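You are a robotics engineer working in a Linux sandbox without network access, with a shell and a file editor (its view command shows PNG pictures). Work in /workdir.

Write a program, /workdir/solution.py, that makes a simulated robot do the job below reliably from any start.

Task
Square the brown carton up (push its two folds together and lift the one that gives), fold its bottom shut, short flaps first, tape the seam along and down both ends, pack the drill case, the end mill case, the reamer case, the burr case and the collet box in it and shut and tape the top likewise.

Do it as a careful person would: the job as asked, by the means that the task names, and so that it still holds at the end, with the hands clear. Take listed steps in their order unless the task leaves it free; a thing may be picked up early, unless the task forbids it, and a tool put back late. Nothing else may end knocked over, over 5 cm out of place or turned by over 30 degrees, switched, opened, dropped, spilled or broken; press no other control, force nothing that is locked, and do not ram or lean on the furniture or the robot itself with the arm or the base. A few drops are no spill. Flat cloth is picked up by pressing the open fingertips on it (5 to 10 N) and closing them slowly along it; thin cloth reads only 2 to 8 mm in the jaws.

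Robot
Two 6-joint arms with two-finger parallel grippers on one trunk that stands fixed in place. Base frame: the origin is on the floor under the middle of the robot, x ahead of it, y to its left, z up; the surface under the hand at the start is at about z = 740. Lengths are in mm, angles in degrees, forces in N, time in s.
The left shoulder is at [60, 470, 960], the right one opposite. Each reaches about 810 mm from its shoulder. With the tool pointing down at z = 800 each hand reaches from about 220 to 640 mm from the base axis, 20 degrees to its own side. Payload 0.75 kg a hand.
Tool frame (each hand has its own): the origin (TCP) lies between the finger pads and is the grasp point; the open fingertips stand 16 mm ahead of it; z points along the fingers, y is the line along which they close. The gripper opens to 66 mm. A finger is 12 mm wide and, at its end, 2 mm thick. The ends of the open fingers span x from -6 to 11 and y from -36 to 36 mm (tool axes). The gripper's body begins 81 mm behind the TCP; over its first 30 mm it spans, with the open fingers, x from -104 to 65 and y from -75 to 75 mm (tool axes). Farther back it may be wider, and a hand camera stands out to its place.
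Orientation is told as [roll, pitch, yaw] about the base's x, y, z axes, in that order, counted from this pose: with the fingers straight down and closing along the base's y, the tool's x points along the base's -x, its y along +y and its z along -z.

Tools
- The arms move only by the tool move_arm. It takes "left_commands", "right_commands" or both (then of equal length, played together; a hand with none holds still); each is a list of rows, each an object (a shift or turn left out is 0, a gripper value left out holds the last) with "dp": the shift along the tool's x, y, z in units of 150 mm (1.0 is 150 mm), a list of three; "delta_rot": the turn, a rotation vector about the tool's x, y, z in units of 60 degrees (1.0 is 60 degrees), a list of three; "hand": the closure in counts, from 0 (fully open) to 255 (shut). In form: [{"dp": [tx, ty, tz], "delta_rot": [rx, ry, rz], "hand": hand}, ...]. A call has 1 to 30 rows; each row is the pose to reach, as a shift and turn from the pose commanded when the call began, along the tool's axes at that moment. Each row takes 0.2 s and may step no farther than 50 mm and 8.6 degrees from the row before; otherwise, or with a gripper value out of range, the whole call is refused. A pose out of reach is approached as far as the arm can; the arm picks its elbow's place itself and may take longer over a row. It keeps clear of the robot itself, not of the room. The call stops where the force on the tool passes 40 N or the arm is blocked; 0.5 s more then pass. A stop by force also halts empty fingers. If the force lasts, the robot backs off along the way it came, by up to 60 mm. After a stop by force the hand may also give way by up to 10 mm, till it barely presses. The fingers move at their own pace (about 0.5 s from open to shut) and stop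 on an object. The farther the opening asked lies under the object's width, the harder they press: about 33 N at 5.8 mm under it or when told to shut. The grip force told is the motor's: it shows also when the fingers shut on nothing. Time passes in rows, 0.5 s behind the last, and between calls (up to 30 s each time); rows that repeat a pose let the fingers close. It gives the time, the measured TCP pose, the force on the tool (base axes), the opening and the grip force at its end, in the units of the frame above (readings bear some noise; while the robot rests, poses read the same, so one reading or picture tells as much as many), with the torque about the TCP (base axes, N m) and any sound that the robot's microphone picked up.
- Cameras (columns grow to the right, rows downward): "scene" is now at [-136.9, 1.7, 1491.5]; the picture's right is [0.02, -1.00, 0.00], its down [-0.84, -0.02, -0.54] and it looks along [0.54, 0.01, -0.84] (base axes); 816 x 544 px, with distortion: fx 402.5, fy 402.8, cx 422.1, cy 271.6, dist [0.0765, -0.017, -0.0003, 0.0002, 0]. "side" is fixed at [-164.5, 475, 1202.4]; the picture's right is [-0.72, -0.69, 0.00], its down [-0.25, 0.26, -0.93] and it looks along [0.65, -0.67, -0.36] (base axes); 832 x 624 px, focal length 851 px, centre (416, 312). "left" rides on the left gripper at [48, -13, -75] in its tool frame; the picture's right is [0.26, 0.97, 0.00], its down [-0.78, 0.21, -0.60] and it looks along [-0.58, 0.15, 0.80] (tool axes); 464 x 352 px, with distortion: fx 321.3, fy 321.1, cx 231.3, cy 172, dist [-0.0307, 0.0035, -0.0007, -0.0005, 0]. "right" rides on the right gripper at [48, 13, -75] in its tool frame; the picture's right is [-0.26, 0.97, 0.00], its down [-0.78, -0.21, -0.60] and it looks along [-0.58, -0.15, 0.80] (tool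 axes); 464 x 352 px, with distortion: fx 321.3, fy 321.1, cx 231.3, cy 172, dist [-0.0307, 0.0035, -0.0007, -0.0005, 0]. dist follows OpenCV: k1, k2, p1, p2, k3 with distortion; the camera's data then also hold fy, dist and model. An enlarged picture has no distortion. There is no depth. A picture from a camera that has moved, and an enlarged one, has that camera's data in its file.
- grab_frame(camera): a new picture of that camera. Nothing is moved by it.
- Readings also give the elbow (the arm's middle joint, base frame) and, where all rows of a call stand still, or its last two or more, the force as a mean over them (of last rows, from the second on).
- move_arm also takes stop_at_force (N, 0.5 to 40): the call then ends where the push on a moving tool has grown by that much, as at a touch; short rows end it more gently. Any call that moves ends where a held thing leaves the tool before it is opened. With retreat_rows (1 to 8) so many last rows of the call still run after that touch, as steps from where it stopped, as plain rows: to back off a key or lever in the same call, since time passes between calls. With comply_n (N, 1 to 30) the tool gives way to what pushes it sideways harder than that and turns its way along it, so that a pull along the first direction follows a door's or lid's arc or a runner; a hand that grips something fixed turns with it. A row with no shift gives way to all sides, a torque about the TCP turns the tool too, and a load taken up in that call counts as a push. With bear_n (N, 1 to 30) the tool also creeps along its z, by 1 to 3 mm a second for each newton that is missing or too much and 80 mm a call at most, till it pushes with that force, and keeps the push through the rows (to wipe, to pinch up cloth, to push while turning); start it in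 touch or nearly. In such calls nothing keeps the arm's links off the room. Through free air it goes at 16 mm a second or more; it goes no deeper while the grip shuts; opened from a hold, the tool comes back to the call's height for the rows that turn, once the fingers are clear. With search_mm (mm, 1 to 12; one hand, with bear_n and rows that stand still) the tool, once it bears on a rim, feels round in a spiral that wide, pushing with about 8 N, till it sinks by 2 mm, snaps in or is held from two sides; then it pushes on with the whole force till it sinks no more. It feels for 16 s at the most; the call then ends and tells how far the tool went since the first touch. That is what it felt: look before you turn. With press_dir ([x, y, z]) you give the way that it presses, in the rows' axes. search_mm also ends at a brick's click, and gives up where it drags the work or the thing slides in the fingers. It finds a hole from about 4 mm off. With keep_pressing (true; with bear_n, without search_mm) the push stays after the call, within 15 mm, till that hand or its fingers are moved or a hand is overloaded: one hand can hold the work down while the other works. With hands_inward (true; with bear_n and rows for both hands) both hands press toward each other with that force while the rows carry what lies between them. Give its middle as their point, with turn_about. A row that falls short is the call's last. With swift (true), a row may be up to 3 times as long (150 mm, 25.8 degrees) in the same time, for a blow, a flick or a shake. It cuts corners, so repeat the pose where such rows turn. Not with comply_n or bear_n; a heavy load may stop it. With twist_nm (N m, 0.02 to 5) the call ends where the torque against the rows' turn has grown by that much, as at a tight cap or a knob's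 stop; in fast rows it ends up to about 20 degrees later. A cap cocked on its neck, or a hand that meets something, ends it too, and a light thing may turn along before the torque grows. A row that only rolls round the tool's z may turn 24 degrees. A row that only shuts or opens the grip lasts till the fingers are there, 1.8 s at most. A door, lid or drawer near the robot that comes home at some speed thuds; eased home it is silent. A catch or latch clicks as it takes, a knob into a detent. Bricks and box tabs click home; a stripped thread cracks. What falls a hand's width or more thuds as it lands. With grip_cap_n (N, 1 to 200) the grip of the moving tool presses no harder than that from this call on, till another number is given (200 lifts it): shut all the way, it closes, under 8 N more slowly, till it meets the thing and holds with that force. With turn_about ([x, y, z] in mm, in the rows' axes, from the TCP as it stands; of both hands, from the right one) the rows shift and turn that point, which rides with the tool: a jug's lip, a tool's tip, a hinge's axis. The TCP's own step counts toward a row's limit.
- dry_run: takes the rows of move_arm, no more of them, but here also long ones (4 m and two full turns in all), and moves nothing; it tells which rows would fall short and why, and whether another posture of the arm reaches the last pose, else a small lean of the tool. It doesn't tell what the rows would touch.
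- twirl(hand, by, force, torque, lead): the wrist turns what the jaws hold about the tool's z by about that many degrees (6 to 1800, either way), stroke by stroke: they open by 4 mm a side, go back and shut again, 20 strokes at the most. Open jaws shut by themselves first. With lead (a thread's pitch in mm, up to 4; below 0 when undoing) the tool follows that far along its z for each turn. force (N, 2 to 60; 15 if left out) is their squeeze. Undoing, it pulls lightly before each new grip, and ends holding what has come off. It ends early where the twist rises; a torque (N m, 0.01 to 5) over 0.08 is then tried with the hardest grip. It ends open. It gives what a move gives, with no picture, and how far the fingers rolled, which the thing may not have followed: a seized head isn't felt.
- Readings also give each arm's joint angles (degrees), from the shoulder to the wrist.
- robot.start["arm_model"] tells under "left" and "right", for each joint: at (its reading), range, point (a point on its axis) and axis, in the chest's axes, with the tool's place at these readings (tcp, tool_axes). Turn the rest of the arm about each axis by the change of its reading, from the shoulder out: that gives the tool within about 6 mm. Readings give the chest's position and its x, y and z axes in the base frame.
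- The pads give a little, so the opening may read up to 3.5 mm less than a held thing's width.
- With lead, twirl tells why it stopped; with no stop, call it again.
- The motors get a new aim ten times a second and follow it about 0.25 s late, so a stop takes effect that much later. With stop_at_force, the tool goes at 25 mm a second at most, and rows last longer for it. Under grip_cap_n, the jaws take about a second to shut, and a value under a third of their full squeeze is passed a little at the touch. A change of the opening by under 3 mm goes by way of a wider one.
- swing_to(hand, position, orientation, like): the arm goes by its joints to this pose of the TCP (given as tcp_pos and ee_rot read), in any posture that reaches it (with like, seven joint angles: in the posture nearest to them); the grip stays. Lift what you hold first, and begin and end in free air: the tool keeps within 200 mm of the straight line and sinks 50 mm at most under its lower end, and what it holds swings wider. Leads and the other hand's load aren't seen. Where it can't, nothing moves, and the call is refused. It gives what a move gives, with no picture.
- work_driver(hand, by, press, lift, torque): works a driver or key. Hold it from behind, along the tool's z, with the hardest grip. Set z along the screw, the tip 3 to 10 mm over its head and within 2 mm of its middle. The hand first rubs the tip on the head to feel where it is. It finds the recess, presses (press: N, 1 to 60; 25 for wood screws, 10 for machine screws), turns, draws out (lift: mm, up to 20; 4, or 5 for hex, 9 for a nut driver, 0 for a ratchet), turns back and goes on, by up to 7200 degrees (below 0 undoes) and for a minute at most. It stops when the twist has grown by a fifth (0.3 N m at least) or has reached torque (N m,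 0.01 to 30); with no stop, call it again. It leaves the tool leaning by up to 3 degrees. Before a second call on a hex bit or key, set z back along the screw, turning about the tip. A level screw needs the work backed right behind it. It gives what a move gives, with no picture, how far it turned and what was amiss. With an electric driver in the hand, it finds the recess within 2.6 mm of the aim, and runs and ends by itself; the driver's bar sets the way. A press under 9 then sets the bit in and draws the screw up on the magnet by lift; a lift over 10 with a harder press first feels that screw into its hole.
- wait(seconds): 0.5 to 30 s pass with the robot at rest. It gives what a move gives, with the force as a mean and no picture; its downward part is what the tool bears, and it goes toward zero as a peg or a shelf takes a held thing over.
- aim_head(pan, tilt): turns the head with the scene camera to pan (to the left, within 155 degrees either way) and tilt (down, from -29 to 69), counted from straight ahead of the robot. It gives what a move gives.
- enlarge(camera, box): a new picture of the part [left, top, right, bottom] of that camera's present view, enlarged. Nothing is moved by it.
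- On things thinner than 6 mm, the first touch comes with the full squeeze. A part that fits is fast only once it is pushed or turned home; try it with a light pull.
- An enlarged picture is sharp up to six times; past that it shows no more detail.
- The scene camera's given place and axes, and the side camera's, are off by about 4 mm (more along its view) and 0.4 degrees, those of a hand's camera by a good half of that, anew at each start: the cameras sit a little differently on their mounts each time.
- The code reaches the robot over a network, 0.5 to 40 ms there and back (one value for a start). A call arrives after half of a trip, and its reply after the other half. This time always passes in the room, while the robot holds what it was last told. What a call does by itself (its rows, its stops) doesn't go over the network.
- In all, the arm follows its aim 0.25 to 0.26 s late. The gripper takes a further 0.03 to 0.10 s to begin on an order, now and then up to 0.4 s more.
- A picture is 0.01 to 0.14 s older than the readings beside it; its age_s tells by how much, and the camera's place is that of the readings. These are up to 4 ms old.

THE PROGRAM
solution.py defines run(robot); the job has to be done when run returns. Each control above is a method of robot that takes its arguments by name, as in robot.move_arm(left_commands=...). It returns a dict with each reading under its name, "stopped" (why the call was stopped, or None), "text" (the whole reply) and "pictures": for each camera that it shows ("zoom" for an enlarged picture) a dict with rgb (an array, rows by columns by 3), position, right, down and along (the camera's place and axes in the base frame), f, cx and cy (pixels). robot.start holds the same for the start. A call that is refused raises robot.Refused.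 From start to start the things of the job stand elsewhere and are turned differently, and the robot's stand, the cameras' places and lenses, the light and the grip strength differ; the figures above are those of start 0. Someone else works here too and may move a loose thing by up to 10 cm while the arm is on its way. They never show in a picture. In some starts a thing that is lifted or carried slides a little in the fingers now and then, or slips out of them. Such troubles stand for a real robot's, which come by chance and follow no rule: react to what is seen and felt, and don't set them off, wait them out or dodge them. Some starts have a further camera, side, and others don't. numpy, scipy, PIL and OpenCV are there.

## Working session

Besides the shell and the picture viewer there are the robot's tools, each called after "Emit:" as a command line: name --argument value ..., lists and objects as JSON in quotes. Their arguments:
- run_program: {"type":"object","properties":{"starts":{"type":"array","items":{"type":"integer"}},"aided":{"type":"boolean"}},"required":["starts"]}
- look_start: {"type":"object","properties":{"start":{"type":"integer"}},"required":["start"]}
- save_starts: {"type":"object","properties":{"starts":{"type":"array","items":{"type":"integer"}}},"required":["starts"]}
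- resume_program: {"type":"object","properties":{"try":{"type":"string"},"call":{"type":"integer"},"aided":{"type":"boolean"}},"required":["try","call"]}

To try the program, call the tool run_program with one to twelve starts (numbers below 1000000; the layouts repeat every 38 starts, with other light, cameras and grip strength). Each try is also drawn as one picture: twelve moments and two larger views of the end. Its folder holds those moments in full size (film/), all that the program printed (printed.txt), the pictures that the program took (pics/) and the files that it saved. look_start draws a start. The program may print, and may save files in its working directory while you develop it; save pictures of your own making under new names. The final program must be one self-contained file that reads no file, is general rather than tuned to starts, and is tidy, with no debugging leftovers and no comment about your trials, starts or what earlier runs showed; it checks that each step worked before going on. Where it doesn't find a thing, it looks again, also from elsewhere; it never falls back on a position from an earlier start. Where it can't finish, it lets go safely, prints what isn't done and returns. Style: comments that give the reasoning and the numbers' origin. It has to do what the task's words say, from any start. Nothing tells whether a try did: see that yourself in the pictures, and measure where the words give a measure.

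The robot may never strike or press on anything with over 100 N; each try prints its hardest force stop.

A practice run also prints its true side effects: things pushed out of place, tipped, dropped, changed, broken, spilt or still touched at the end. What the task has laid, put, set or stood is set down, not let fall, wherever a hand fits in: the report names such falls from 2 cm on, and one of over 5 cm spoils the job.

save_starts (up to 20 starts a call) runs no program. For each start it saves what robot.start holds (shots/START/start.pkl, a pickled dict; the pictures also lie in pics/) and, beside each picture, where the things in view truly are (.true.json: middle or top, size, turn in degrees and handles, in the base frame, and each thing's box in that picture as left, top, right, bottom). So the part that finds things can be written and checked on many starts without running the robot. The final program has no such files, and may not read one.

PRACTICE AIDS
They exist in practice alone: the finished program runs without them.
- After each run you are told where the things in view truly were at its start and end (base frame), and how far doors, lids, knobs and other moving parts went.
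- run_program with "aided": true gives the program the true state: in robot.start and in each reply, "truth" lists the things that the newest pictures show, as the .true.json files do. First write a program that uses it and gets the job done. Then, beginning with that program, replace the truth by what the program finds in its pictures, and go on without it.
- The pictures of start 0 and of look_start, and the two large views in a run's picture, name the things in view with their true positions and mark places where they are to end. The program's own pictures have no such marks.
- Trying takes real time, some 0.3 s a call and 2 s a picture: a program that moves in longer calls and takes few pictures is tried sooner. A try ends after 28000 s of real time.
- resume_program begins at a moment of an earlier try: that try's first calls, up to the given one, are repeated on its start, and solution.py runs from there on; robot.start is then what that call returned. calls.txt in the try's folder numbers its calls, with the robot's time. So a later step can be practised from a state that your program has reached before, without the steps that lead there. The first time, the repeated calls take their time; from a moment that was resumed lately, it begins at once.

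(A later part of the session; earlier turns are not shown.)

```bash
cd /workdir; cat src/g_job.py | sed -n 1,340p
```

```text
# ---------------------------------------------------------------------------------------------
# The job

def moved(before, after, limit=12):
    """Whether two sightings (x, y, yaw, ...) differ by more than sightings do."""
    return np.hypot(*np.subtract(after[:2], before[:2])) > limit or abs(wrap(after[2] - before[2])) > 8


class Job:
    """Each step begins with a look and ends with a check, so that it can be tried again."""

    def __init__(self, robot):
        self.motion = Motion(robot)
        self.eyes = Eyes(self.motion)
        self.layout = self.flat = self.drag = self.lying = self.carton = self.gun = None
        self.grip = None                    # how the right hand holds the gun
        self.held = None                    # the case in a hand, the hand, and the path it came by
        self.sunk = NONE                    # how far under its plan that hand found the table
        self.upset = set()                  # cases that may not lie label up any more

    # Looking

    def find(self, name, near, view):
        """A case that a hand has lost or missed may lie on any side, and then look like the gun's handle."""
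        gun = [placed(solid, self.gun, GUN_HEIGHT) for solid, _ in GUN_PARTS]
        return find_case(view, name, vec(*near[:2], TABLE), (0, 90, 180) if name in self.upset else (0,), gun)

    def look_at_case(self, name, near=vec(460, 80, 0), width=800):
        return self.eyes.search(name, partial(self.find, name, near), vec(*near[:2], TABLE), width)

    def look_from_above(self, name):
        """The carton may hide a case from the head, but not from a hand over it."""
        point, obstacles = vec(*self.layout.cases[name][:2], TABLE), self.layout.obstacles(name)
        options = [(hand, tip_at(point + 200 * Z - back * heading(way), leaning(heading(way), lean)))
                   for back, lean in ((50, -15), (120, 0)) for hand in HANDS for way in range(0, 360, 30)]
        hand, pose = max(options, key=lambda option: min(ease(*option, 66, obstacles), 30))
        self.motion.begin({hand: [pose]}, {hand: 66})
        seen = self.find(name, point, self.eyes.hand_view(hand))
        self.motion.rest(hand)
        return seen

    def locate(self, name):
        """Look for a case where it was, from above, and all over the table."""
        place = self.layout.cases[name]
        seen = self.find(name, place, self.eyes.view(vec(*place[:2], TABLE), 450))
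        seen = self.look_from_above(name) if seen is None else seen
        self.layout.cases[name] = self.look_at_case(name, place) if seen is None else seen

    def look_at_gun(self, near, width=550):
        return self.eyes.search('tape gun', find_gun, vec(*near[:2], GUN_HEIGHT), width)

    def look_for(self, find, guess, height):
        return self.eyes.search('carton', lambda view: find(view, self.eyes.card(view), guess),
                                vec(*guess[:2], height), 560)

    def look_at_flat(self):
        self.flat = self.look_for(find_flat_again, self.flat, TABLE)
        return self.flat

    def look_at_lying(self):
        self.lying = self.look_for(find_lying, self.lying, TABLE + SHORT / 2)
        return self.lying

    def look(self, **expected):
        self.carton = self.look_for(find_standing, self.carton._replace(**expected), self.carton.height - 40)
        return self.carton

    def approach(self, look, route, jaws):
        """Bring the hands to the start of a route over a thing. It may have been moved meanwhile,
        so look again from there; the first, unhindered look counts if the two agree."""
        found = look()
        for _ in range(3):
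            self.motion.begin(route(found), jaws)
            if not moved(found, look()):
                return found
            self.motion.rest(*HANDS)
            found = look()
        raise Trouble('the work does not stay in its place')

    def survey(self):
        motion, eyes = self.motion, self.eyes
        motion.glide({hand: [motion.folded(hand), REST[hand]] for hand in HANDS})
        eyes.calibrate()
        self.flat = eyes.search('flat carton', find_flat, vec(420, -270, TABLE), 800)
        self.gun = self.look_at_gun(vec(480, -570), 750)
        cases = {name: self.look_at_case(name) for name in CASES}
        table = eyes.map_table([placed(block(size * Z / 2, size), cases[name]) for name, (_, size) in CASES.items()]
                               + [placed(block(*part), self.gun, GUN_HEIGHT) for part in GUN_SHAPE]
                               + [placed(SHEET, self.flat)])
        fixed = [PLATE] + gun_boxes(self.gun) + table.behind()
        self.drag = plan_drag(self.flat, fixed)
        self.layout = Layout(table, fixed, traffic(self.drag, self.gun), cases)

    # The cases

    def aim_at(self, name, hand, grasp, height):
        """Bring the open hand over a case; its camera has the last look, from a little behind."""
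        motion, cases, opening = self.motion, self.layout.cases, CASES[name][1][1] + 16
        place, obstacles = cases[name], self.layout.obstacles(name)
        pose = on_table(name, grasp, place)
        top = lifting(hand, pose, height)[-1]
        hovers = [shifted(lifting(hand, pose, up)[-1], -back * heading(place[2] + grasp.turn))
                  for up, back in ((80, 45), (100, 25), (80, 10), (60, 0))]
        hover = max(hovers, key=lambda option: min(
            12, *(ease(hand, passed, opening, obstacles) for passed in blend(top, option, 4))))
        motion.travel({hand: postures(hand, top)[0][0]}, {hand: opening})
        motion.move(hand, hover)
        motion.trim(hand)
        seen = self.find(name, place, self.eyes.hand_view(hand))
        if seen is None:
            motion.move(hand, top)
            motion.rest(hand)
            self.locate(name)
            seen = cases[name]
            motion.travel({hand: postures(hand, top)[0][0]})
        turn = wrap(seen[2] - place[2], 360 / len(grasps(name, packing=True)))
        cases[name] = vec(*seen[:2], place[2] + turn, seen[3])
        if moved(place, cases[name], 20):
            raise Trouble(f'the {name} has been moved')

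    def pick(self, name, hand, grasp, height):
        """Take a case and lift it. The cases are so low that the fingers first feel for the table."""
        motion = self.motion
        self.aim_at(name, hand, grasp, height)
        path = lifting(hand, on_table(name, grasp, self.layout.cases[name]), height)
        motion.move(hand, path[1])
        motion.settle(hand)
        upset, self.upset = self.upset, self.upset | {name}
        gap = hand_points(path[0], motion.opening(hand))[:, 2].min() - TABLE
        motion.move(hand, shifted(path[0], -gap * Z), shifted(path[0], -(gap + 3) * Z)._replace(push=-3 * Z), step=10)
        self.sunk = (path[0].p[2] - gap - motion.pose(hand).p[2]) * Z
        if self.sunk[2] < -13:
            raise Trouble(f'the fingers came down on something, not beside the {name}')
        path = [shifted(pose, -self.sunk) for pose in path]
        motion.move(hand, path[0])
        motion.grip({hand: 0}, grip_cap_n=200)
        self.check_held(name, hand)
        self.held = name, hand, path
        motion.move(hand, *path[1:], step=20)
        self.check_held(name, hand)
        self.upset = upset

    def check_held(self, name, hand):
        if not -6 < self.motion.opening(hand) - CASES[name][1][1] < 5:
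            raise Trouble(f'the {name} is not squarely in the jaws ({self.motion.opening(hand)} mm)')

    def set_down(self, path, opening):
        """Carry the case to the first pose of a path, and on till it bears on what is under it."""
        motion, (name, hand, _) = self.motion, self.held
        motion.glide({hand: [postures(hand, path[0])[0][0]]})
        motion.trim(hand)
        motion.move(hand, *path[1:-1], step=15)
        motion.settle(hand)
        motion.move(hand, path[-1]._replace(push=-1.5 * Z), step=6)
        if motion.lag(hand)[2] < -15:
            raise Trouble(f'the {name} is caught on something above its place')
        motion.grip({hand: motion.opening(hand) + opening + 1})
        self.held = None
        motion.move(hand, *path[-2::-1], step=20)
        motion.rest(hand)

    def draw(self, name, plan):
        """Move a case under the fingertips; tells whether there was a way to."""
        if plan:
            motion, (hand, path) = self.motion, plan
            motion.travel({hand: postures(hand, path[0])[0][0]}, {hand: 0})
            motion.move(hand, path[1], step=15)
            motion.settle(hand)
            motion.move(hand, *path[2:], step=8)
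            motion.rest(hand)
            self.upset.add(name)
            self.locate(name)
        return bool(plan)

    def lay_flat(self, name):
        """Find a case, and tip it over if it stands on a narrow side."""
        layout, (_, width, height) = self.layout, CASES[name][1]
        self.locate(name)
        for _ in range(3):
            if layout.cases[name][3] != 90 or abs(width - height) < 5:
                return
            self.draw(name, layout.toppling(name))
        raise Trouble(f'the {name} stands on its edge')

    def improve(self, names):
        """Put the first of these cases that allows it in a better place, or else draw one nearer."""
        layout = self.layout
        for name in names:
            if move := layout.parking(name):
                hand, grasp, place = move
                self.pick(name, hand, grasp, layout.carry)
                self.set_down(lifting(hand, shifted(on_table(name, grasp, place), -self.sunk), layout.carry)[::-1], 16)
                layout.cases[name] = self.look_at_case(name, place, 400)
                layout.parked.add(name)
                return True
        return any(not layout.all_holds(name) and self.draw(name, layout.drawing_near(name)) for name in names)

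    def clear_table(self):
        layout = self.layout
        layout.carton = [Box(vec(*self.flat[:2], TABLE), rot(Z, self.flat[2]), vec(175, 123, 12))]
        for name in CASES:
            self.lay_flat(name)
        for _ in range(3 * len(CASES)):
            if not self.improve(layout.to_move()):
                break
        for name in filter(layout.in_the_way, CASES):
            raise Trouble(f'there is no room to move the {name} out of the way')

    def is_packed(self, name):
        return shows_inside(self.eyes.view(self.carton.rim, 400), self.carton, name)

    def pack(self, name):
        carton, layout = self.look(), self.layout
        layout.carton, layout.carry = carton_boxes(carton), 190
        if not self.is_packed(name):        # it may have slipped from the fingers over the carton
            self.lay_flat(name)
            for _ in range(3):
                if layout.packing(name, layout.cases[name], carton)[0] > 0 or not self.improve([name]):
                    break
            room, hand, grasp = layout.packing(name, layout.cases[name], carton)
            if room < -6:
                raise Trouble(f'the {name} cannot be taken from where it lies')
            self.pick(name, hand, grasp, 190)
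            carton = self.carton if moved(carton, self.look()) else carton
            self.set_down([shifted(in_carton(name, grasp, carton, *how), -self.sunk)
                           for how in ((175, 0), (60, 0.8), (30, 1), (0, 1))], 8)
            if not self.is_packed(name):
                raise Trouble(f'the {name} does not show in the carton')
        del layout.cases[name]

    # The carton

    def drag_flat(self):
        """Drag the flat carton under the open right fingertips, pressed on with 6 N. It follows
        only 60 % of their turn, so a large one is overdone, and made before it goes on its way."""
        motion, via, end = self.motion, self.drag[1], self.drag[-1]

        def places(start):
            start = vec(*start[:2], wrap(start[2] + 90) - 90)
            turn = end[2] - start[2]
            return stirred(start, via, end if abs(turn) < 16 else vec(*via[:2], start[2] + np.clip(1.4 * turn, -70, 70)))

        way = places(self.approach(self.look_at_flat, lambda start: {
            RIGHT: [pressing_flat(start, 70)] + [pressing_flat(place) for place in places(start)]}, {RIGHT: 66}))
        motion.move(RIGHT, pressing_flat(way[0], 15))
        motion.settle(RIGHT)
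        motion.move(RIGHT, *(pressing_flat(place, push=6) for place in way), step=8, turn=2)
        motion.move(RIGHT, pressing_flat(way[-1]), pressing_flat(way[-1], 70))
        motion.rest(RIGHT)
        self.flat = self.eyes.search('flat carton', find_flat, vec(*way[-1][:2], TABLE), 600)

    def place_flat(self):
        self.look_at_flat()
        for _ in range(6):
            if not moved(self.drag[-1], self.flat, 20):
                return
            self.drag_flat()
        raise Trouble('the flat carton does not follow the fingers')

    def start_fold(self, place, height):
        """Push the folds together and lift the right one; tells whether it gave, and if not lays
        the carton down again. The flat carton's creases lie only 3 mm off the line of the push,
        so the fold gives only to 22 N from a fingertip 3 to 9 mm over the table, which is felt
        for first. By 35 degrees, a fold that gives has brought the hands 16 mm closer."""
        motion, way = self.motion, heading(place[2])
        motion.both(beside_folds(place, 20))
        motion.settle(*HANDS)
        motion.both(beside_folds(place, 0, 3), step=5)
        level = tip_of(motion.pose(RIGHT))[2] + height
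        for ahead, share in ((0, 1), (3, 0.8), (3, 0.7), (3, 0.6)):
            rise = level - tip_of(motion.pose(RIGHT))[2]
            motion.lift(RIGHT, share * rise * Z - ahead * way)
        offset = (motion.goal(RIGHT).p - squaring(place, 2)[1].p)[2] * Z

        def push(*steps):
            pairs = [squaring(place, *how) for how in steps]
            motion.both(*((left, right._replace(p=right.p + offset)) for left, right in pairs), step=8)
            return np.linalg.norm(tip_of(motion.pose(LEFT)) - tip_of(motion.pose(RIGHT)))

        if push((2, 0), (2, 6), (2, 20), (4, 22)) - push((10, 20), (20, 13), (35, 8)) > 7:
            return True
        push((15, 8), (2, 4), (2, 0))
        motion.both(beside_folds(place, 8), beside_folds(place, 20))
        return False

    def square_up(self):
        """Lift the fold that gives, and take the carton as far past square as it springs back."""
        motion = self.motion
        self.place_flat()
        place = self.approach(self.look_at_flat, lambda place: by_hand(
            [beside_folds(place, 80)] + [squaring(place, angle) for angle in (2, 35, 65, 95)]), {LEFT: 0, RIGHT: 0})
        way = heading(place[2])
        if not any(self.start_fold(place, height) for height in (6.5, 8, 5)):
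            raise Trouble('the fold did not give')
        motion.both(*(squaring(place, *how) for how in ((50, 6), (65, 5), (80, 4), (95, 3))), step=8)
        # From here the right fingertips' friction holds the carton, and the left make way.
        motion.move(RIGHT, squaring(place, 98, inward=8)[1])
        motion.move(LEFT, *(shifted(motion.goal(LEFT), up * Z - back * way) for back, up in ((30, 15), (150, 165))))
        motion.move(RIGHT, *(squaring(place, angle, inward=inward)[1] for angle, inward in (
            (106, 6), (114, 4.5), (122, 3), (130, 1), (136, 1), (125, 1), (112, 1), (100, 1), (92, -2))), step=10)
        motion.move(RIGHT, *(shifted(motion.goal(RIGHT), 20 * Z + back * way) for back in (0, 50)), step=10)
        motion.rest(*HANDS)
        self.lying = vec(*(vec(*place[:2], 0) - 80 * way)[:2], place[2], 3)
        if abs(self.look_at_lying()[3]) > 25:
            raise Trouble('the carton has not stayed square')

    def stand_up(self):
        """Turn the carton onto its top flaps, so that its bottom is uppermost."""
        motion, high = self.motion, vec(*FOLDING[:2], TABLE + 165)

        def route(lying):
            middle, yaw = lying_middle(lying), lying[2] + 180
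            way = [standing_up(middle + 120 * Z, yaw, 0, gap=70), standing_up(middle, yaw, 0, gap=25),
                   standing_up(middle, yaw, 0), standing_up(middle, yaw, 0, 10)]
            way += [standing_up(middle + k * (high - middle), yaw, roll, 10)
                    for k, roll in ((0.3, 5), (0.6, 15), (1, 45))]
            return way + [standing_up(high, yaw + k * wrap(FOLDING.yaw - yaw), 45 + 45 * k, 10)
                          for k in (0.25, 0.5, 0.75, 1)]

        way = route(self.approach(self.look_at_lying, lambda lying: by_hand(route(lying)), {LEFT: 60, RIGHT: 0}))
        motion.both(way[1])
        motion.settle(*HANDS)
        motion.both(*way[2:4], step=8)
        motion.both(*way[4:], step=12, turn=4)
        middle = FOLDING.rim - 50 * Z
        motion.both(*(standing_up(middle, FOLDING.yaw, 90, *how) for how in ((10, 0), (0, 3), (0, 20))), step=8)
        left, right = standing_up(middle + 168 * Z, FOLDING.yaw, 90, gap=45)
        motion.both((tip_at(tip_of(left), rot(FOLDING.across, -35) @ left.R), right))
        motion.rest(*HANDS)
        self.carton = FOLDING
        self.look()

    def fold_short_flaps(self, off_wall):
        """Bend the short flaps in, press them down inside, and pinch each till it stands `off_wall`
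        degrees from its wall. The crease springs back by 57 degrees from there, and a short flap
        that stays over 5 degrees up would jam the long ones with its edges."""
        motion = self.motion
        carton = self.approach(self.look, lambda carton: by_hand(short_flaps(carton)), {LEFT: 56, RIGHT: 56})
```

```bash
cd /workdir; cat src/g_job.py | sed -n 340,660p
```

```text
        carton = self.approach(self.look, lambda carton: by_hand(short_flaps(carton)), {LEFT: 56, RIGHT: 56})
        way = short_flaps(carton)
        motion.both(way[1], step=15)
        motion.settle(*HANDS)
        motion.both(*way[2:], step=8)
        for _ in range(2):
            depths = {hand: carton.height - 3 - tip_of(motion.pose(hand))[2] for hand in HANDS}
            if min(depths.values()) < 15:
                raise Trouble('a short flap did not go down inside')
            motion.pinch({hand: 3.5 + depth * sin(off_wall) / cos(off_wall) for hand, depth in depths.items()}, 15)
        motion.call('wait', seconds=1)
        motion.pinch({LEFT: 56, RIGHT: 56}, 200)
        motion.both(*([short_flap(carton, hand, *how) for hand in HANDS] for how in ((40, 0), (25, 55), (-25, 85))),
                    step=15)
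        motion.rest(*HANDS)
        if min(self.look(flaps=(90, 90) + carton.flaps[2:]).flaps[:2]) < 70:
            raise Trouble('a short flap has not stayed down')

    def fold_long_flaps(self):
        """Bend both long flaps in at once; the left hand then keeps them down alone."""
        motion = self.motion

        def first(carton):
            return min(0, min(carton.flaps[2:]) - 25) if min(carton.flaps[2:]) < -20 else 0

        def route(carton):
            near = long_flaps(carton, first(carton), gap=20, beyond=40)
            return ([[shifted(pose, 50 * Z) for pose in near], near,
                     long_flaps(carton, first(carton), gap=20 if first(carton) == 0 else 0)]
                    + [long_flaps(carton, angle) for angle in (0, 45, 90)] + [long_flaps(carton, 90, roll=0)])

        carton = self.carton = self.approach(self.look, lambda carton: by_hand(route(carton)), {LEFT: 60, RIGHT: 0})
        motion.both(*route(carton)[1:3])
        motion.settle(*HANDS)
        pushes = motion.bend(partial(long_flaps, carton), np.arange(90, first(carton), -10)[::-1], vec(4, 4))
        motion.move(LEFT, *(long_flaps(carton, 90, pushes + 3, roll=roll)[0] for roll in (-40, -20, 0)), turn=4)
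        if tip_of(motion.pose(LEFT))[2] > carton.height + 14:
            raise Trouble('the long flaps did not go down')
        motion.lift(RIGHT, 80 * Z + 40 * carton.across)
        motion.rest(RIGHT)
        self.look(flaps=(90,) * 4)

    # The tape gun

    def fetch_gun(self):
        motion = self.motion
        self.gun = self.approach(lambda: self.look_at_gun(self.gun), lambda place: {
            RIGHT: [shifted(on_gun(place), height * Z) for height in (110, 0)]}, {RIGHT: 50})
        pose = on_gun(self.gun)
        motion.move(RIGHT, shifted(pose, 40 * Z))
        motion.settle(RIGHT)
        motion.move(RIGHT, pose, step=10)
        motion.grip({RIGHT: 0}, grip_cap_n=200)
        if not 17 < motion.opening(RIGHT) < 28:
            raise Trouble(f'the gun\'s handle is not squarely in the jaws ({motion.opening(RIGHT)} mm)')
        self.grip = gun_grip(50)
        motion.arms[RIGHT].load = GUN_WEIGHT, self.grip.R.T @ vec(80, 10, 0)
        motion.move(RIGHT, shifted(pose, 40 * Z), step=8)
        motion.move(RIGHT, shifted(pose, 110 * Z))

    def roller(self):
        """Where the gun's roller is: along the seam, and over the rim."""
        pose = self.motion.pose(RIGHT)
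        point = pose.p + pose.R @ self.grip.R.T @ (ROLLER - self.grip.p) - self.carton.rim
        return point @ self.carton.along, point[2]

    def roll(self, *way, step=6):
        self.motion.move(RIGHT, *(gunning(self.carton, self.grip, *how) for how in way), step=step, turn=3)

    def look_at_grip(self):
        motion = self.motion
        pose = motion.pose(RIGHT)
        grip = find_grip(self.eyes.view(pose.p - 40 * Z, 500), pose, self.grip)
        if grip is None or not 17 < motion.opening(RIGHT) < 28:
            raise Trouble('the gun is not squarely in the hand')
        self.grip = grip

    def steady_carton(self):
        """The left fingertips press on the far long flap, beside the gun's way."""
        motion, carton = self.motion, self.carton
        press = tip_at(carton.rim + 10 * carton.along - 55 * carton.across + 2 * Z,
                       leaning(-heading(carton.yaw - 55), 40, -90))
        motion.lift(LEFT, 30 * Z + 10 * carton.along)
        motion.move(LEFT, shifted(press, 35 * Z), jaw=0)
        motion.move(LEFT, press, press._replace(push=-12 * Z), step=10)

    def lay_strip(self, halfway):
        """Press the tape on 58 mm down the right end, and roll up, along the seam and down the
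        left end. The roller's radius is 14 mm. The tape sticks only where the roller bears on
        it, so the push turns slowly round each edge. It snaps at a gap, but also where it meets
        another strip down an end. Tells whether the strip stayed whole from edge to edge."""
        motion = self.motion
        self.roll(BEFORE_END, step=20)
        self.look_at_grip()
        self.roll((-145, -55, 282), step=20)
        motion.settle(RIGHT)
        self.roll((-135, -58, 282), (-116, -58, 282), (-116, -58, 282, (7, 0)), (-116, -30, 282, (7, 2)))
        motion.heard = ''
        # The first edge is felt, since the handle may have slid in the jaws: the roller's middle
        # is about as far over the rim as it has gone ahead of the wall.
        self.roll((-116, -16, 282, (6, 3)), step=3)
        wall = self.roller()[0]
        for level in range(-12, 40, 4):
            self.roll((-116, level, 282, (6, 2)))
            ahead = self.roller()[0] - wall
            if ahead > 4:
                break
        else:
            raise Trouble('the roller did not come to the first edge')
        for level in level - min(ahead, 14) + vec(15, 20, 25):
            self.roll((-115, level, 282, (5, 2)), (-109, level + 4, 281, (4, 0)), (-101, level + 2, 280, (3, -4)),
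                      (-88, level, 279, (3, -7)), (-80, level, 279, (3, -7)), step=3)
            if self.roller()[0] > -80:
                break
        else:
            raise Trouble('the roller did not get over the first edge')
        self.roll((-20, level, 276, (3, -8)))
        level = self.roller()[1]
        halfway()
        self.roll(*((along, level, tilt, (3, -8)) for along, tilt in ((20, 262), (45, 235), (65, 208))))
        # The far edge is felt: the roller drops over it. Wrist and jaws have given 8 mm that the
        # joints do not read; with any more the roller would leap off, and the tape not stick again.
        level = self.roller()[1] + 8
        for along in range(69, 140, 4):
            self.roll((along, level, 208, (3, -8)))
            if self.roller()[1] < level - 13:
                break
        else:
            raise Trouble('the roller did not drop over the far edge')
        self.roll(*((along, level - down, 208, (push, -8)) for down, push in ((4, 1), (8, -1), (12, -3.5))), step=3)
        whole = 'snap' not in motion.heard
        self.roll((along, level - 60, 208, (-3.5, -6)), step=3)
        # Tilted and drawn away, the gun cuts the tape.
        along, height = self.roller()
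        self.roll((along + 10, height, 222), (along + 45, height + 5, 250))
        self.roll((150, 60, 255), step=20)
        return whole

    def tape(self):
        """Once the tape holds the flaps, the left hand leaves the seam. A strip that has a gap
        gets another on top."""
        motion = self.motion
        motion.travel({RIGHT: postures(RIGHT, gunning(self.carton, self.grip, *BEFORE_END))[0][0]})
        for halfway in (self.steady_carton, lambda: None, lambda: None):
            whole = self.lay_strip(halfway)
            self.roll((0, 70, 275), (-130, 40, 280), step=20)
            if whole:
                motion.lift(LEFT, 40 * Z)
                motion.rest(LEFT)
                return
        raise Trouble('the tape did not run in one piece')

    def return_gun(self):
        motion, pose = self.motion, on_gun(self.gun)
        motion.travel({RIGHT: postures(RIGHT, shifted(pose, 110 * Z))[0][0]})
        motion.move(RIGHT, shifted(pose, 40 * Z))
        motion.settle(RIGHT)
        motion.move(RIGHT, shifted(pose, 12 * Z), step=5)
        motion.arms[RIGHT].load = 0.0, NONE
        motion.move(RIGHT, pose, step=3)
        motion.grip({RIGHT: 50})
        self.grip = None
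        motion.lift(RIGHT, 30 * Z - 50 * pose.R[:, 2])
        motion.rest(RIGHT)
        self.look_at_gun(self.gun)

    def check_tape(self):
        """The right end faces away from the head, so the right hand looks at it."""
        motion, carton = self.motion, self.look()
        if min(carton.flaps[2:]) < 80 or not shows_tape(self.eyes.view(carton.rim, 400), carton, 1):
            raise Trouble('the tape does not run along the seam and down its left end')
        way = heading(carton.yaw - 15)
        motion.begin({RIGHT: [tip_at(carton.sides[1][0] - 80 * way + 45 * Z, leaning(way, 30))]}, {RIGHT: 66})
        view = self.eyes.hand_view(RIGHT)
        motion.rest(RIGHT)
        if not shows_tape(view, carton, -1):
            raise Trouble('the tape does not run down the right end')

    def seal(self, off_wall):
        if moved(FOLDING, self.look(), 25) or abs(self.carton.skew) > 8:
            self.set_straight()
        if max(self.carton.flaps[2:]) < 25:         # else the long flaps cover the short ones
            self.fold_short_flaps(off_wall)
        self.fold_long_flaps()
        self.fetch_gun()
        self.tape()
        self.return_gun()
        self.check_tape()

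    def turn_over(self):
        """Turn the carton onto its taped bottom, at the place for packing."""
        motion, high = self.motion, vec(*(FOLDING.rim + PACKING.rim)[:2] / 2, TABLE + 175)

        def route(carton):
            middle, yaw = carton.rim - DEPTH / 2 * Z, carton.yaw
            way = [turning_over(middle + 120 * Z, yaw, 180, gap=60), turning_over(middle, yaw, 180, gap=25),
                   turning_over(middle, yaw, 180), turning_over(middle, yaw, 180, 10),
                   turning_over(vec(*middle[:2], high[2]), yaw, 180, 10)]
            way += [turning_over(high, np.interp(roll, [120, 180], [PACKING.yaw, yaw]), roll, 10)
                    for roll in range(160, -1, -20)]
            return way + [turning_over(PACKING.rim - 8 * Z, PACKING.yaw, 0, 10)]

        way = route(self.approach(self.look, lambda carton: by_hand(route(carton)), {LEFT: 60, RIGHT: 0}))
        motion.both(way[1])
        motion.settle(*HANDS)
        motion.both(*way[2:4], step=8)
        motion.both(*way[4:], step=12, turn=4)
        self.leave(PACKING.rim - DEPTH / 2 * Z, PACKING.yaw)
        self.carton = PACKING
        self.look(flaps=(0,) * 4)

    def leave(self, middle, yaw):
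        self.motion.both(turning_over(middle, yaw, 0, 10), step=6)
        self.motion.both(*(turning_over(middle + 4 * Z, yaw, 0, gap=gap) for gap in (3, 25)), step=8)
        self.motion.both(turning_over(middle + 180 * Z, yaw, 0, gap=45))
        self.motion.rest(*HANDS)

    def spread_long_flaps(self):
        """Bend the long flaps outward, so that a hand fits in. Each hand pushes the harder the
        more it trails, which keeps the two in balance and the carton in its place."""
        motion = self.motion

        def route(carton):
            return ([spreading(carton, 0, gap=10, beyond=beyond) for beyond in (53, 0)]
                    + [spreading(carton, angle) for angle in range(0, 121, 15)])

        carton = self.approach(self.look, lambda carton: by_hand(route(carton)), {LEFT: 0, RIGHT: 64})
        motion.both(route(carton)[1])
        motion.bend(partial(spreading, carton), range(10, 116, 15), vec(4, 4))
        motion.call('wait', seconds=3)
        motion.both(*(spreading(carton, angle, gap=5) for angle in (100, 80, 60)),
                    spreading(carton, 30, gap=10, beyond=73), step=12)
        motion.rest(*HANDS)
        if max(self.look(flaps=PACKING.flaps).flaps[2:]) > -35:
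            raise Trouble('the long flaps have not stayed spread')

    def set_straight(self):
        """Slide the carton between the hands to the place for folding. The two left fingertips
        also bring the short wall square to the line of the push. They hold it 35 mm under the
        rim, which keeps the left gripper over the robot's deck."""
        motion, goal = self.motion, FOLDING._replace(height=self.carton.height)

        def route(carton):
            middle, yaw = carton.rim - 35 * Z, carton.yaw
            way = [turning_over(middle + 160 * Z, yaw, 0, gap=50), turning_over(middle, yaw, 0, gap=25),
                   turning_over(middle, yaw, 0), turning_over(middle, yaw, 0, 10)]
            return way + [turning_over(middle + k * (goal.rim - carton.rim), yaw + k * (goal.yaw - yaw), 0, 10)
                          for k in (0.25, 0.5, 0.75, 1)]

        way = route(self.approach(self.look, lambda carton: by_hand(route(carton)), {LEFT: 60, RIGHT: 0}))
        motion.both(way[1])
        motion.settle(*HANDS)
        motion.both(*way[2:], step=8, turn=3)
        self.leave(goal.rim - 35 * Z, goal.yaw)
        if moved(goal, self.look(x=goal.x, y=goal.y, yaw=goal.yaw, skew=0), 25) or abs(self.carton.skew) > 10:
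            raise Trouble('the carton does not stand square in its place')

    # The whole

    def withdraw(self):
        """After a trouble: lay what is held back where it came from, and take the hands away."""
        motion = self.motion
        if motion.opening(RIGHT) < 10:
            self.grip, motion.arms[RIGHT].load = None, (0.0, NONE)
        if self.held:
            self.upset.add(self.held[0])
            self.held = self.held if motion.opening(self.held[1]) > 10 else None
        for hand in (RIGHT, LEFT):
            loaded = hand == RIGHT and self.grip or self.held and hand == self.held[1]
            if not loaded and 4 < motion.opening(hand) < 50:
                motion.pinch({hand: motion.opening(hand) + 15}, 200)
            motion.back_out(hand)
        if self.grip:
            self.return_gun()
        if self.held:
            _, hand, path = self.held
            motion.travel({hand: postures(hand, path[-1])[0][0]})
            self.set_down(path[::-1], 16)

    def attempt(self, words, step, *arguments):
        """Try a step up to four times; tells whether it worked."""
        for _ in range(4):
            try:
                step(*arguments)
                return True
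            except Trouble as trouble:
                print(f'Trying to {words}: {trouble}.')
            for _ in range(3):
                try:
                    self.withdraw()
                    break
                except Trouble as trouble:
                    print(f'Withdrawing: {trouble}.')
            else:
                break
        return False

    def steps(self):
        # In the packed carton the cases stop a short flap at 23 degrees from its wall.
        return [('look over the table', self.survey), ('make room', self.clear_table),
                ('square the carton up', self.square_up),
                ('stand it bottom up', self.stand_up), ('fold and tape its bottom', self.seal, 19),
                ('turn it over', self.turn_over), ('spread its flaps', self.spread_long_flaps),
                *((f'pack the {name}', self.pack, name) for name in CASES),
                ('fold and tape its top', self.seal, 29)]


def run(robot):
    job = Job(robot)
    steps = job.steps()
    while steps and job.attempt(*steps[0]):
        del steps[0]
    print('Not done: ' + '; '.join(step[0] for step in steps) + '.' if steps else 'The carton is packed and sealed.')
```

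```bash
cd /workdir; cat src/e_paths.py src/f_plan.py
```

```text
# ---------------------------------------------------------------------------------------------
# Where the hands go on the carton

# The rim's height when the carton stands on its bottom, and when it stands on its open flaps.
UPRIGHT, ON_FLAPS = TABLE + 98, TABLE + 172

# The carton is folded and taped where both hands reach over it, and turned so that the right
# wrist can take the gun round both ends. It is packed where both hands reach its floor.
FOLDING = Carton(382, -105, 138, 0, ON_FLAPS, (0, 0, 0, 0))
PACKING = Carton(352, 0, 92, 0, UPRIGHT, (0, 0, -70, -70))

FLAT = lattice((-175, 175), (-123, 123), (0, 10), 35)       # points of the flat carton


def pressing_flat(place, height=0, push=0):
    """The open jaws on the middle of the flat carton, which is 12 mm thick there."""
    return tip_at(vec(*place[:2], TABLE + 12 + height), rot(Z, place[2] + 90) @ DOWN, -push * Z)


SLIDE = 13                                  # room for a fingertip beside each fold


def squaring(place, angle, push=0, inward=0):
    """The left hand against the flat carton's left fold and the right hand on its right one,
    which has risen on an arc by `angle` (2 when flat). They push together along the diagonal,
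    and the right one also `inward` along its wall. The carton has first been slid against the
    left. At a lean of 24 a finger's edge is nearly upright, and bears on the crease itself."""
    way, middle = heading(place[2]), vec(*place[:2], TABLE)
    fold = middle - ((LONG + SHORT) / 2 + SLIDE) * way
    wall = way * cos(angle) + Z * sin(angle)
    corner = fold + LONG * way + 3.5 * Z + SHORT * wall
    diagonal = unit(corner - fold)
    left = leaning(way, np.interp(angle, [10, 40, 90], [25, 40, 46]), -90)
    right = leaning(-way, np.interp(angle, [10, 35, 90, 135], [24, 36, 42, 28]), 90)
    return (tip_at(fold + Z, left, 0.9 * push * (diagonal @ way) * way - 3 * Z),
            tip_at(corner, right, -push * diagonal - inward * wall))


def beside_folds(place, height, push=0):
    """Both hands' fingertips `height` over the table, clear of the flat carton's folds."""
    left, right = (pose._replace(p=pose.p + (TABLE + 2 + height - tip_of(pose)[2]) * Z, push=-push * Z)
                   for pose in squaring(place, 0))
    return left, right._replace(p=right.p + 2 * SLIDE * heading(place[2]))


def holding(middle, yaw, roll, pitch, push=0, gap=0):
    """Both hands pressing on the middles of the short walls. The right fingertips are a pivot;
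    the open left jaws, which lie across at `roll` 0, turn the carton about its length. The left
    fingers point `pitch` away from the side that is uppermost at roll 0."""
    along = heading(yaw)
    jaws = rot(along, roll) @ heading(yaw - 90)
    fingers = -along * cos(pitch) - np.cross(jaws, along) * sin(pitch)
    reach = (LONG / 2 + 3 + gap) * along
    return (tip_at(middle + reach, axes(fingers, jaws), -push * along),
            tip_at(middle - reach, leaning(heading(90 + 0.45 * (yaw - 90)), 68), push * along))


def standing_up(middle, yaw, roll, push=0, gap=0):
    """A quarter turn takes the top, which lies away from the robot, down."""
    return holding(middle, yaw, roll, 22 * cos(roll), push, gap)


def turning_over(middle, yaw, roll, push=0, gap=0):
    """A half turn from roll 180 to 0. The pitch keeps the left wrist over the table and within
    its range."""
    return holding(middle, yaw, roll, np.interp(cos(roll), [-1, 1], [-42, 35]), push, gap)


def short_flap(carton, hand, inward, height, push=(0, 0)):
    """A hand, open by 56 mm, with its inner finger at a place measured from its short flap's
    crease, pushing inward and down. The other finger stays outside the wall."""
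    hinge, _, way = carton.sides[HANDS.index(hand)]
    R = leaning(way, 12, 90) @ rot(Y, -4)
    return tip_at(hinge + inward * way + (height - 3) * Z, R, push[0] * way - push[1] * Z,
                  side=np.sign(R[:, 1] @ way) * 28)


def short_flaps(carton):
    """Pairs of poses that fold the right hand's short flap and then the left one's, with the 4 N
    that a crease takes. Pushed at once, only the weaker would give, and the carton would slide.
    So the other hand backs the wall meanwhile: the left from outside with its inner finger, and
    the right, whose flap is down by then, with its outer one."""
    left, right = (partial(short_flap, carton, hand) for hand in HANDS)
    arc = [(50 * sin(angle) - 4 * cos(angle), 50 * cos(angle), (4 * cos(angle), 4 * sin(angle)))
           for angle in range(0, 106, 15)]
    pairs = [(left(-35, 85), right(-35, 85)), (left(-24, -8), right(-22, 50)), (left(-6, -8), right(-4, 50))]
    pairs += [(left(-6, -8, (max(how[2][0], 0), 0)), right(*how)) for how in arc]
    pairs += [(left(*how), right(52, -15, (0, 3))) for how in ((-20, -5), (-22, 50), (-4, 50))]
    pairs += [(left(*how), right(52, -15, (max(how[2][0], 0), 3))) for how in arc]
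    return pairs + [(left(*how), right(*how)) for how in ((46, -20, (0, 2)), (36, -36))]


def on_flap(carton, side, angle, radius, gap=0):
    """The point `gap` off the outer face of a flap at an angle, and that face's normal."""
    hinge, _, inward = carton.sides[side]
    normal = Z * sin(angle) - inward * cos(angle)
    return hinge + inward + radius * (Z * cos(angle) + inward * sin(angle)) + (2 + gap) * normal, normal


NEAR, FAR = 2, 3


def long_flaps(carton, angle, pushes=(0, 0), gap=0, beyond=0, roll=None):
    """The right fingertips on the near long flap and one open left finger on the far one. Once
    these are flat, the left hand rolls to 0, which puts a finger on each. Under flaps that are
    spread the hands come in flatter and more from the side."""
    spread = [-70, 0]
    radius = np.interp(angle, [30, 90], [58, 50]) + beyond
    (far, out_far), (near, out_near) = (on_flap(carton, side, angle, radius, gap) for side in (FAR, NEAR))
    way = -heading(carton.yaw - np.interp(angle, spread, [60, 25]))
    left = leaning(way, 43, np.interp(angle, [0, 90], [-100, -60]) if roll is None else roll)
    way = heading(carton.yaw - np.interp(angle, spread + [90], [52, 65, 90]))
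    right = leaning(way, np.interp(angle, spread + [90], [54, 37, 30]), 85)
    # The fingertips pass each other by 30 mm, so they push along their line lest the carton turn.
    slant = 30 * cos(angle) / ((near - far) @ carton.across) * carton.along
    return (tip_at(far + 25 * carton.along, left, -pushes[0] * (out_far + slant), side=31),
            tip_at(near - 5 * carton.along, right, -pushes[1] * (out_near - slant)))


def spreading(carton, angle, pushes=(0, 0), gap=0, beyond=0):
    """The shut left fingers inside the far long flap and the open right ones inside the near
    one, which they bend outward by `angle`. Their taper keeps them off a flap that is upright."""
    poses = []
    for side, push, taper in zip((FAR, NEAR), pushes, (13, 22)):
        inside = 2 + gap + np.interp(angle, [0, 30, 90], [taper, 9, 2])
        point, normal = on_flap(carton, side, -angle, 57 + beyond, -inside)
        if side == FAR:
            R = leaning(-carton.along, 25, -90)
        else:
            R, point = leaning(-carton.across, np.interp(angle, [0, 60], [24, 5]), 180), point + 5 * carton.along
        poses.append(tip_at(point, R, push * normal))
    return poses


# In the gun's frame: the axle of the roller, and the tool on the handle. The fingers lean
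# towards the roller, so that they are near the gun's middle and clear of its roll.
ROLLER, GUN_WEIGHT = vec(141.5, -50.5, 0), 5.4
GUN_SHAPE = [((-91, -17.5, 0), (122, 20, 34)), ((69, 0, -2), (168, 125, 54))]


def gun_grip(lean):
    return Pose(vec(-50, -17.5, -1), axes(vec(sin(lean), 0, -cos(lean)), -Y))


def on_gun(place):
    """The tool on the gun that lies at a place. A gun in line with the arm would take the wrist to
    its stop, so then the jaws turn it a little as they shut."""
    def room(pose):
        top = shifted(pose, 110 * Z)
        return min(5, margin(RIGHT, [top, pose], postures(RIGHT, top)[0][0]))

    grip = gun_grip(46)                     # once lifted, it sags till its handle meets the rail
    return max((Pose(placed(grip.p, place, GUN_HEIGHT), rot(Z, place[2] + turn) @ grip.R)
                for turn in (0, 4, -4, 8, -8, 12, -12)), key=room)


BEFORE_END = -160, 15, 282                  # where a strip is begun, for `gunning`


def gunning(carton, grip, along, height, tilt, push=(0, 0)):
    """The tool when the gun's roller is `along` the seam and `height` over the rim, and pushes
    along and up. The handle points at the roller in the direction `tilt`: 270 is straight down."""
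    frame = np.column_stack([carton.along * cos(angle) + Z * sin(angle) for angle in (tilt, tilt - 90)]
                            + [carton.across])
    lever, force = frame @ (ROLLER - grip.p), push[0] * carton.along + push[1] * Z
    return Pose(carton.rim + along * carton.along + height * Z - lever, frame @ grip.R,
                np.r_[force, np.cross(lever / 1000, force)])


# ---------------------------------------------------------------------------------------------
# Where the hands go with the cases

# Each case lies across the carton. Its place along and across, and the height of what it rests
# on: only flat cases lie at the ends, where the short flaps have to be bent down to stay shut.
# Then its tilt while it is put in, and the fingers' lean and place ahead of its middle: with
# these the gripper's rail, camera and mount pass the walls and flaps by 13 mm or more.
Slot = namedtuple('Slot', 'along across rest tilt lean ahead')
SLOTS = {'drill case': Slot(-56, -8, 0, 26, 18, 26), 'end mill case': Slot(56, -8, 0, -26, 18, 26),
         'reamer case': Slot(0, -5, 0, 0, 12, 24), 'burr case': Slot(0, 22, 26, 0, 6, 22),
         'collet box': Slot(0, -46, 26, 0, 18, 0)}

# A way to hold a case: the turn from the case's length to the way in which the fingers lean,
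# that lean and one to the side, and how far they are ahead of its middle.
Grasp = namedtuple('Grasp', 'turn lean sideways ahead')


def grasps(name, packing):
    """When a case is only moved on the table, the fingers may lean until the camera nears it,
    and sideways until one is 3 mm over the table and the other 6 mm under the lid."""
    size, slot = CASES[name][1], SLOTS[name]
    turns = range(0, 360, 90 if size[0] == size[1] else 180)
    if packing:
        return [Grasp(turn, slot.lean, 0, slot.ahead) for turn in turns]
    most = min(24, np.degrees((size[2] - 9) / (size[1] + 16)))
    return [Grasp(turn, lean, k * most, ahead) for k in (0, -0.5, 0.5, -1, 1)
            for ahead in {0, -slot.ahead, slot.ahead} for lean in range(-20, 51, 10) for turn in turns]


def in_hand(name, grasp):
    """The tool in the axes of a case whose x is the way of the lean, from its underside's middle."""
    size = CASES[name][1]
    height = max(8, size[2] - 30, 3 + (size[1] / 2 + 8) * abs(sin(grasp.sideways)))
    return tip_at(vec(grasp.ahead, 0, height), rot(X, grasp.sideways) @ leaning(X, grasp.lean))


def on_table(name, grasp, place):
    tool, turn = in_hand(name, grasp), rot(Z, place[2] + grasp.turn)
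    return Pose(vec(*place[:2], TABLE) + turn @ tool.p, turn @ tool.R)


def in_carton(name, grasp, carton, height=0, share=1):
    """The tool with a case `height` over its slot; with `share` 0, level over the middle."""
    along, across, rest, tilt = SLOTS[name][:4]
    up = Z * cos(share * tilt) + carton.along * sin(share * tilt)
    frame = np.column_stack([-carton.across, np.cross(carton.across, up), up])
    height += rest - (DEPTH - 4) + CASES[name][1][1] / 2 * abs(sin(share * tilt))
    middle = carton.rim + share * along * carton.along + across * carton.across + height * Z
    tool = in_hand(name, grasp)
    return Pose(middle + frame @ tool.p, frame @ tool.R)


def drawing(hand, point, way, lean, roll):
    """The shut fingertips come down on a point and draw it along `way`, pressing with 6 N. They
    lean away from the shoulder, which lengthens the arm's reach, and follow the forearm as it
    steepens, which keeps the wrist off its singularity."""
    out = unit((point - SHOULDER[hand]) * (1, 1, 0))
    first, last = (leaning(out, angle, roll) for angle in (lean, lean + 0.2 * way @ out))
    return [tip_at(point + 70 * Z - 15 * out, first), tip_at(point + 15 * Z, first), tip_at(point, first, -6 * Z),
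            tip_at(point + way, last, -6 * Z), tip_at(point + way + 15 * Z, last), tip_at(point + way + 70 * Z, last)]


def case_box(name, place, beside=0):
    size = CASES[name][1]
    return Box(vec(*place[:2], TABLE + size[2] / 2), rot(Z, place[2]), size / 2 + beside * Y)


def footprint(name, place, beside=0):
    half = CASES[name][1] * (0.5, 0.5, 0) + beside * Y
    return placed(half * [(x, y, 0) for x in (-1, -0.66, -0.33, 0, 0.33, 0.66, 1) for y in (-1, 0, 1)], place)


def carton_boxes(carton):
    return [Box(corner + (a + b) / 2, axes(b, a), vec(4, np.linalg.norm(a), np.linalg.norm(b)) / 2)
            for corner, a, b in carton.panels()]


def hand_points(pose, opening):
    return pose.p + np.vstack([BODY, finger_points(opening)]) @ pose.R.T


def ease(hand, pose, opening, obstacles):
    """The room (mm or degrees) that a hand has at a pose with its wrist bent down: to its arm's
    limits, to the wrist's singularity and to the obstacles. Within 15 mm of full stretch the force
    reading runs wild and stops the arm."""
    (q, _), reach = postures(hand, pose)
    spare = min(nearest_posture(hand, pose, q)[1], q[4] - 10, reach / 3 - 1)
    return spare - 100 if spare < 4 else min(2 * spare, clearance(hand_points(pose, opening), obstacles))


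def lifting(hand, pose, height):
    """From a grasp straight up, and on up towards the shoulder, where the arm reaches higher."""
    inward = unit((SHOULDER[hand] - pose.p) * (1, 1, 0))
    return [pose, shifted(pose, 45 * Z), shifted(pose, height * (Z + 0.2 * inward))]


# ---------------------------------------------------------------------------------------------
# Planning

def gun_boxes(place):
    return [Box(placed(vec(*middle), place, GUN_HEIGHT), rot(Z, place[2]), vec(*size) / 2)
            for middle, size in GUN_SHAPE]


def flat_sweep(places):
    """Points that the flat carton passes when it is dragged through places."""
    return np.vstack([placed(FLAT, a + k * (b - a)) for a, b in zip(places, places[1:])
                      for k in np.linspace(0, 1, 2 + int(np.abs(b - a) @ (1, 1, 3) / 30))])


def stirred(start, via, end):
    """Places that turn the flat carton at `via`. Two fingertips have too little grip to turn it
    on the spot; while it slides in small circles, the table hardly resists 15 degrees a round."""
    count = 12 * int(np.ceil(abs(end[2] - start[2]) / 15))
    circles = [vec(*via[:2], start[2] + (end[2] - start[2]) * k / count) + 18 * heading(30 * k)
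               for k in range(count)]
    return [start, *circles, end]


def plan_drag(start, obstacles):
    """Places that take the flat carton to where it is squared, with its left fold to the left.
    It is turned where there is room, and kept to the right as far as the gun lets the right
    hand work there, since that leaves more of the table to the cases."""
    start, best = vec(*start[:2], wrap(start[2] + 90) - 90), (-np.inf, None)
    for end in (vec(x, y, -90) for y in range(-250, -124, 25) for x in (400, 380, 420, 440)):
        room = min(clearance(hand_points(beside_folds(end, 0)[1], 0), obstacles),
                   clearance(placed(FLAT, end), obstacles), 25)
        cost = 0.04 * (end[1] + 250) + 0.03 * abs(end[0] - 400)
        for share in (0.5, 1, 0) if room - cost > best[0] else ():
            via = (start + share * (end - start))[:2]
            places = [start, vec(*via, start[2]), vec(*via, -90), end]
            score = min(room, clearance(flat_sweep(places), obstacles)) - cost
            best = max(best, (score, places), key=lambda option: option[0])
    return best[1]


def traffic(drag, gun):
    """Points that the carton, the gun or a hand will pass near the table."""
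    lying = lying_middle(vec(*drag[-1][:2], 0, 0)) + 75 * Y
    cartons = [FOLDING._replace(height=UPRIGHT), PACKING]
    pairs = [squaring(drag[-1], angle) for angle in (0, 40, 90)]
    pairs += [standing_up(lying, 90, 0, gap=gap) for gap in (0, 25)]
    pairs += [turning_over(carton.rim - DEPTH / 2 * Z, carton.yaw, 0, gap=gap)
              for carton in cartons for gap in (0, 25)]
    points = [hand_points(pose, 60) for pair in pairs for pose in pair]
    points += [flat_sweep(stirred(drag[0], drag[1], drag[-1])), hand_points(on_gun(gun), 60)]
    points += [placed(lattice(*block(*part)[[0, -1]].T), gun, GUN_HEIGHT) for part in GUN_SHAPE]
    points += [placed(lattice((-105, 105), (-80, 80), (0, 0)), vec(*cartons[0][:3]) * k
                      + vec(*cartons[1][:3]) * (1 - k)) for k in (0, 0.5, 1)]
    return np.vstack(points)


class Layout:
    """The cases on the table: how to hold them, and where to put them out of the way. Each
    choice is rated by its least room (mm), up to what is ample."""
    AMPLE = 12
    FINGER = 14                             # what an open finger takes up beside a case
    SIDES = {LEFT: range(400, -60, -15), RIGHT: range(-760, -400, 15)}

    def __init__(self, table, fixed, passing, cases):
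        self.table, self.fixed, self.cases = table, fixed, cases
        self.room = {name: table.room(passing[passing[:, 2] < TABLE + size[2] + 15])
                     for name, (_, size) in CASES.items()}
        self.carton = []                    # its boxes as it is now
        self.carry = 100                    # how high a case is lifted to pass over the rest
        self.parked = set()

    def others(self, name, beside=0):
        return [case_box(other, place, beside) for other, place in self.cases.items() if other != name]

    def obstacles(self, name):
        return self.fixed + self.carton + self.others(name)

    def aside(self, name, place):
        return self.room[name][self.table.cells(footprint(name, place))].min() - 12

    def apart(self, name, place):
        return min(clearance(footprint(name, place, self.FINGER), self.obstacles(name)),
                   clearance(footprint(name, place), self.others(name, self.FINGER)))

    def packable(self, name, place):
        return self.packing(name, place, PACKING)[0] - 4        # the carton is set down within 4 mm

    def in_the_way(self, name):
        return self.aside(name, self.cases[name]) < -3

    def to_move(self):
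        """The cases in the carton's way, and once those that would be hard to pack; leftmost first."""
        return [name for name, place in sorted(self.cases.items(), key=lambda item: -item[1][1])
                if self.in_the_way(name) or name not in self.parked and self.packable(name, place) < 0]

    def hold_room(self, name, place, hand, grasp, obstacles, height):
        room = self.AMPLE
        for pose in lifting(hand, on_table(name, grasp, place), height):
            room = room if room < -50 else min(room, ease(hand, pose, CASES[name][1][1] + 16, obstacles))
        return room

    def packing(self, name, place, carton):
        """The room, hand and grasp that are best for taking a case from a place into the carton."""
        obstacles = carton_boxes(carton) + self.fixed + self.others(name)
        return max(((self.hold_room(name, place, hand, grasp, obstacles, 190), hand, grasp)
                    for hand in HANDS for grasp in grasps(name, packing=True)), key=lambda option: option[0])

    def holds(self, name, place, hand, options):
        """Those grasps that serve at a place, the roomiest and plainest first."""
        obstacles = self.obstacles(name)
        rooms = {grasp: self.hold_room(name, place, hand, grasp, obstacles, self.carry) for grasp in options}
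        return sorted((grasp for grasp in options if rooms[grasp] > -4),
                      key=lambda grasp: np.abs(grasp[1:]) @ (0.1, 0.5, 0.1) - rooms[grasp])

    def best_place(self, name, hand, options, xs, ys, tests):
        best, move = 0, None
        for place in (vec(x, y, yaw) for yaw in (90, 0, 135, 45) for x in xs for y in ys):
            room = self.AMPLE - 4
            for test in tests:
                room = room if room <= best else min(room, test(name, place))
            for turned in (place, place + (0, 0, 180)) if room > best else ():
                for grasp in self.holds(name, turned, hand, options)[:1]:
                    best, move = room, (hand, grasp, turned)
        return move

    def all_holds(self, name):
        holds = {hand: self.holds(name, self.cases[name], hand, grasps(name, packing=False))[:8] for hand in HANDS}
        return {hand: options for hand, options in holds.items() if options}

    def parking(self, name):
        """The hand, grasp and place for moving a case, or None. Each hand fills its own side from
        the far corner on. Failing that, a case that is in the way goes where it will have to be
        moved again: within the other hand's reach, or to wait for room near the carton."""
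        holds = self.all_holds(name)
        sides = [(hand, range(590, 240, -15), self.SIDES[hand]) for hand in holds]
        searches = [(*side, (self.aside, self.apart, self.packable)) for side in sides]
        if len(holds) == 1:
            searches.append((*holds, range(400, 480, 15), (0, -15, 15, -30, 30), (self.apart,)))
        if self.in_the_way(name):
            searches += [(*side, (self.aside, self.apart)) for side in sides]
        moves = (self.best_place(name, hand, holds[hand], *where) for hand, *where in searches)
        return next(filter(None, moves), None)

    def best_drawing(self, name, options):
        """Of (hand, point, way), the hand and path with the most room for it and the case, or None."""
        place, obstacles, best = vec(*self.cases[name][:3]), self.obstacles(name), (-4, None)
        for hand, point, way in options:
            room = min(self.AMPLE, *(clearance(footprint(name, place + k * way), obstacles) for k in (0.3, 0.6, 1)))
            for lean, roll in ((lean, roll) for lean in (20, 30, 38, 44, 48) for roll in (0, 90, -90)):
                path = drawing(hand, point, way, lean, roll)
                score = min(room, *(ease(hand, pose, 0, obstacles) for pose in path)) - lean / 20
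                best = max(best, (score, (hand, path)), key=lambda option: option[0])
        return best[1]

    def drawing_near(self, name):
        """For a case that no grasp reaches. Drawn by its nearer end, it also swings into line."""
        size, options = CASES[name][1], []
        ends = placed(np.array([(k * (size[0] / 2 - 16), 0, size[2]) for k in (-1, 1)]), self.cases[name])
        for turn, hand in ((turn, hand) for turn in (0, -25, 25, -50, 50) for hand in HANDS):
            point = min(ends, key=lambda end: np.linalg.norm(end - SHOULDER[hand]))
            options.append((hand, point, 65 * heading(azimuth(SHOULDER[hand] - point) + turn)))
        return self.best_drawing(name, options)

    def toppling(self, name):
        """For a case that stands on its narrow side: drawn across by its top, it falls flat."""
        place = self.cases[name]
        point = vec(*place[:2], TABLE + CASES[name][1][1])
        return self.best_drawing(name, [(hand, point, 35 * heading(place[2] + turn))
                                        for hand in HANDS for turn in (90, -90)])
```

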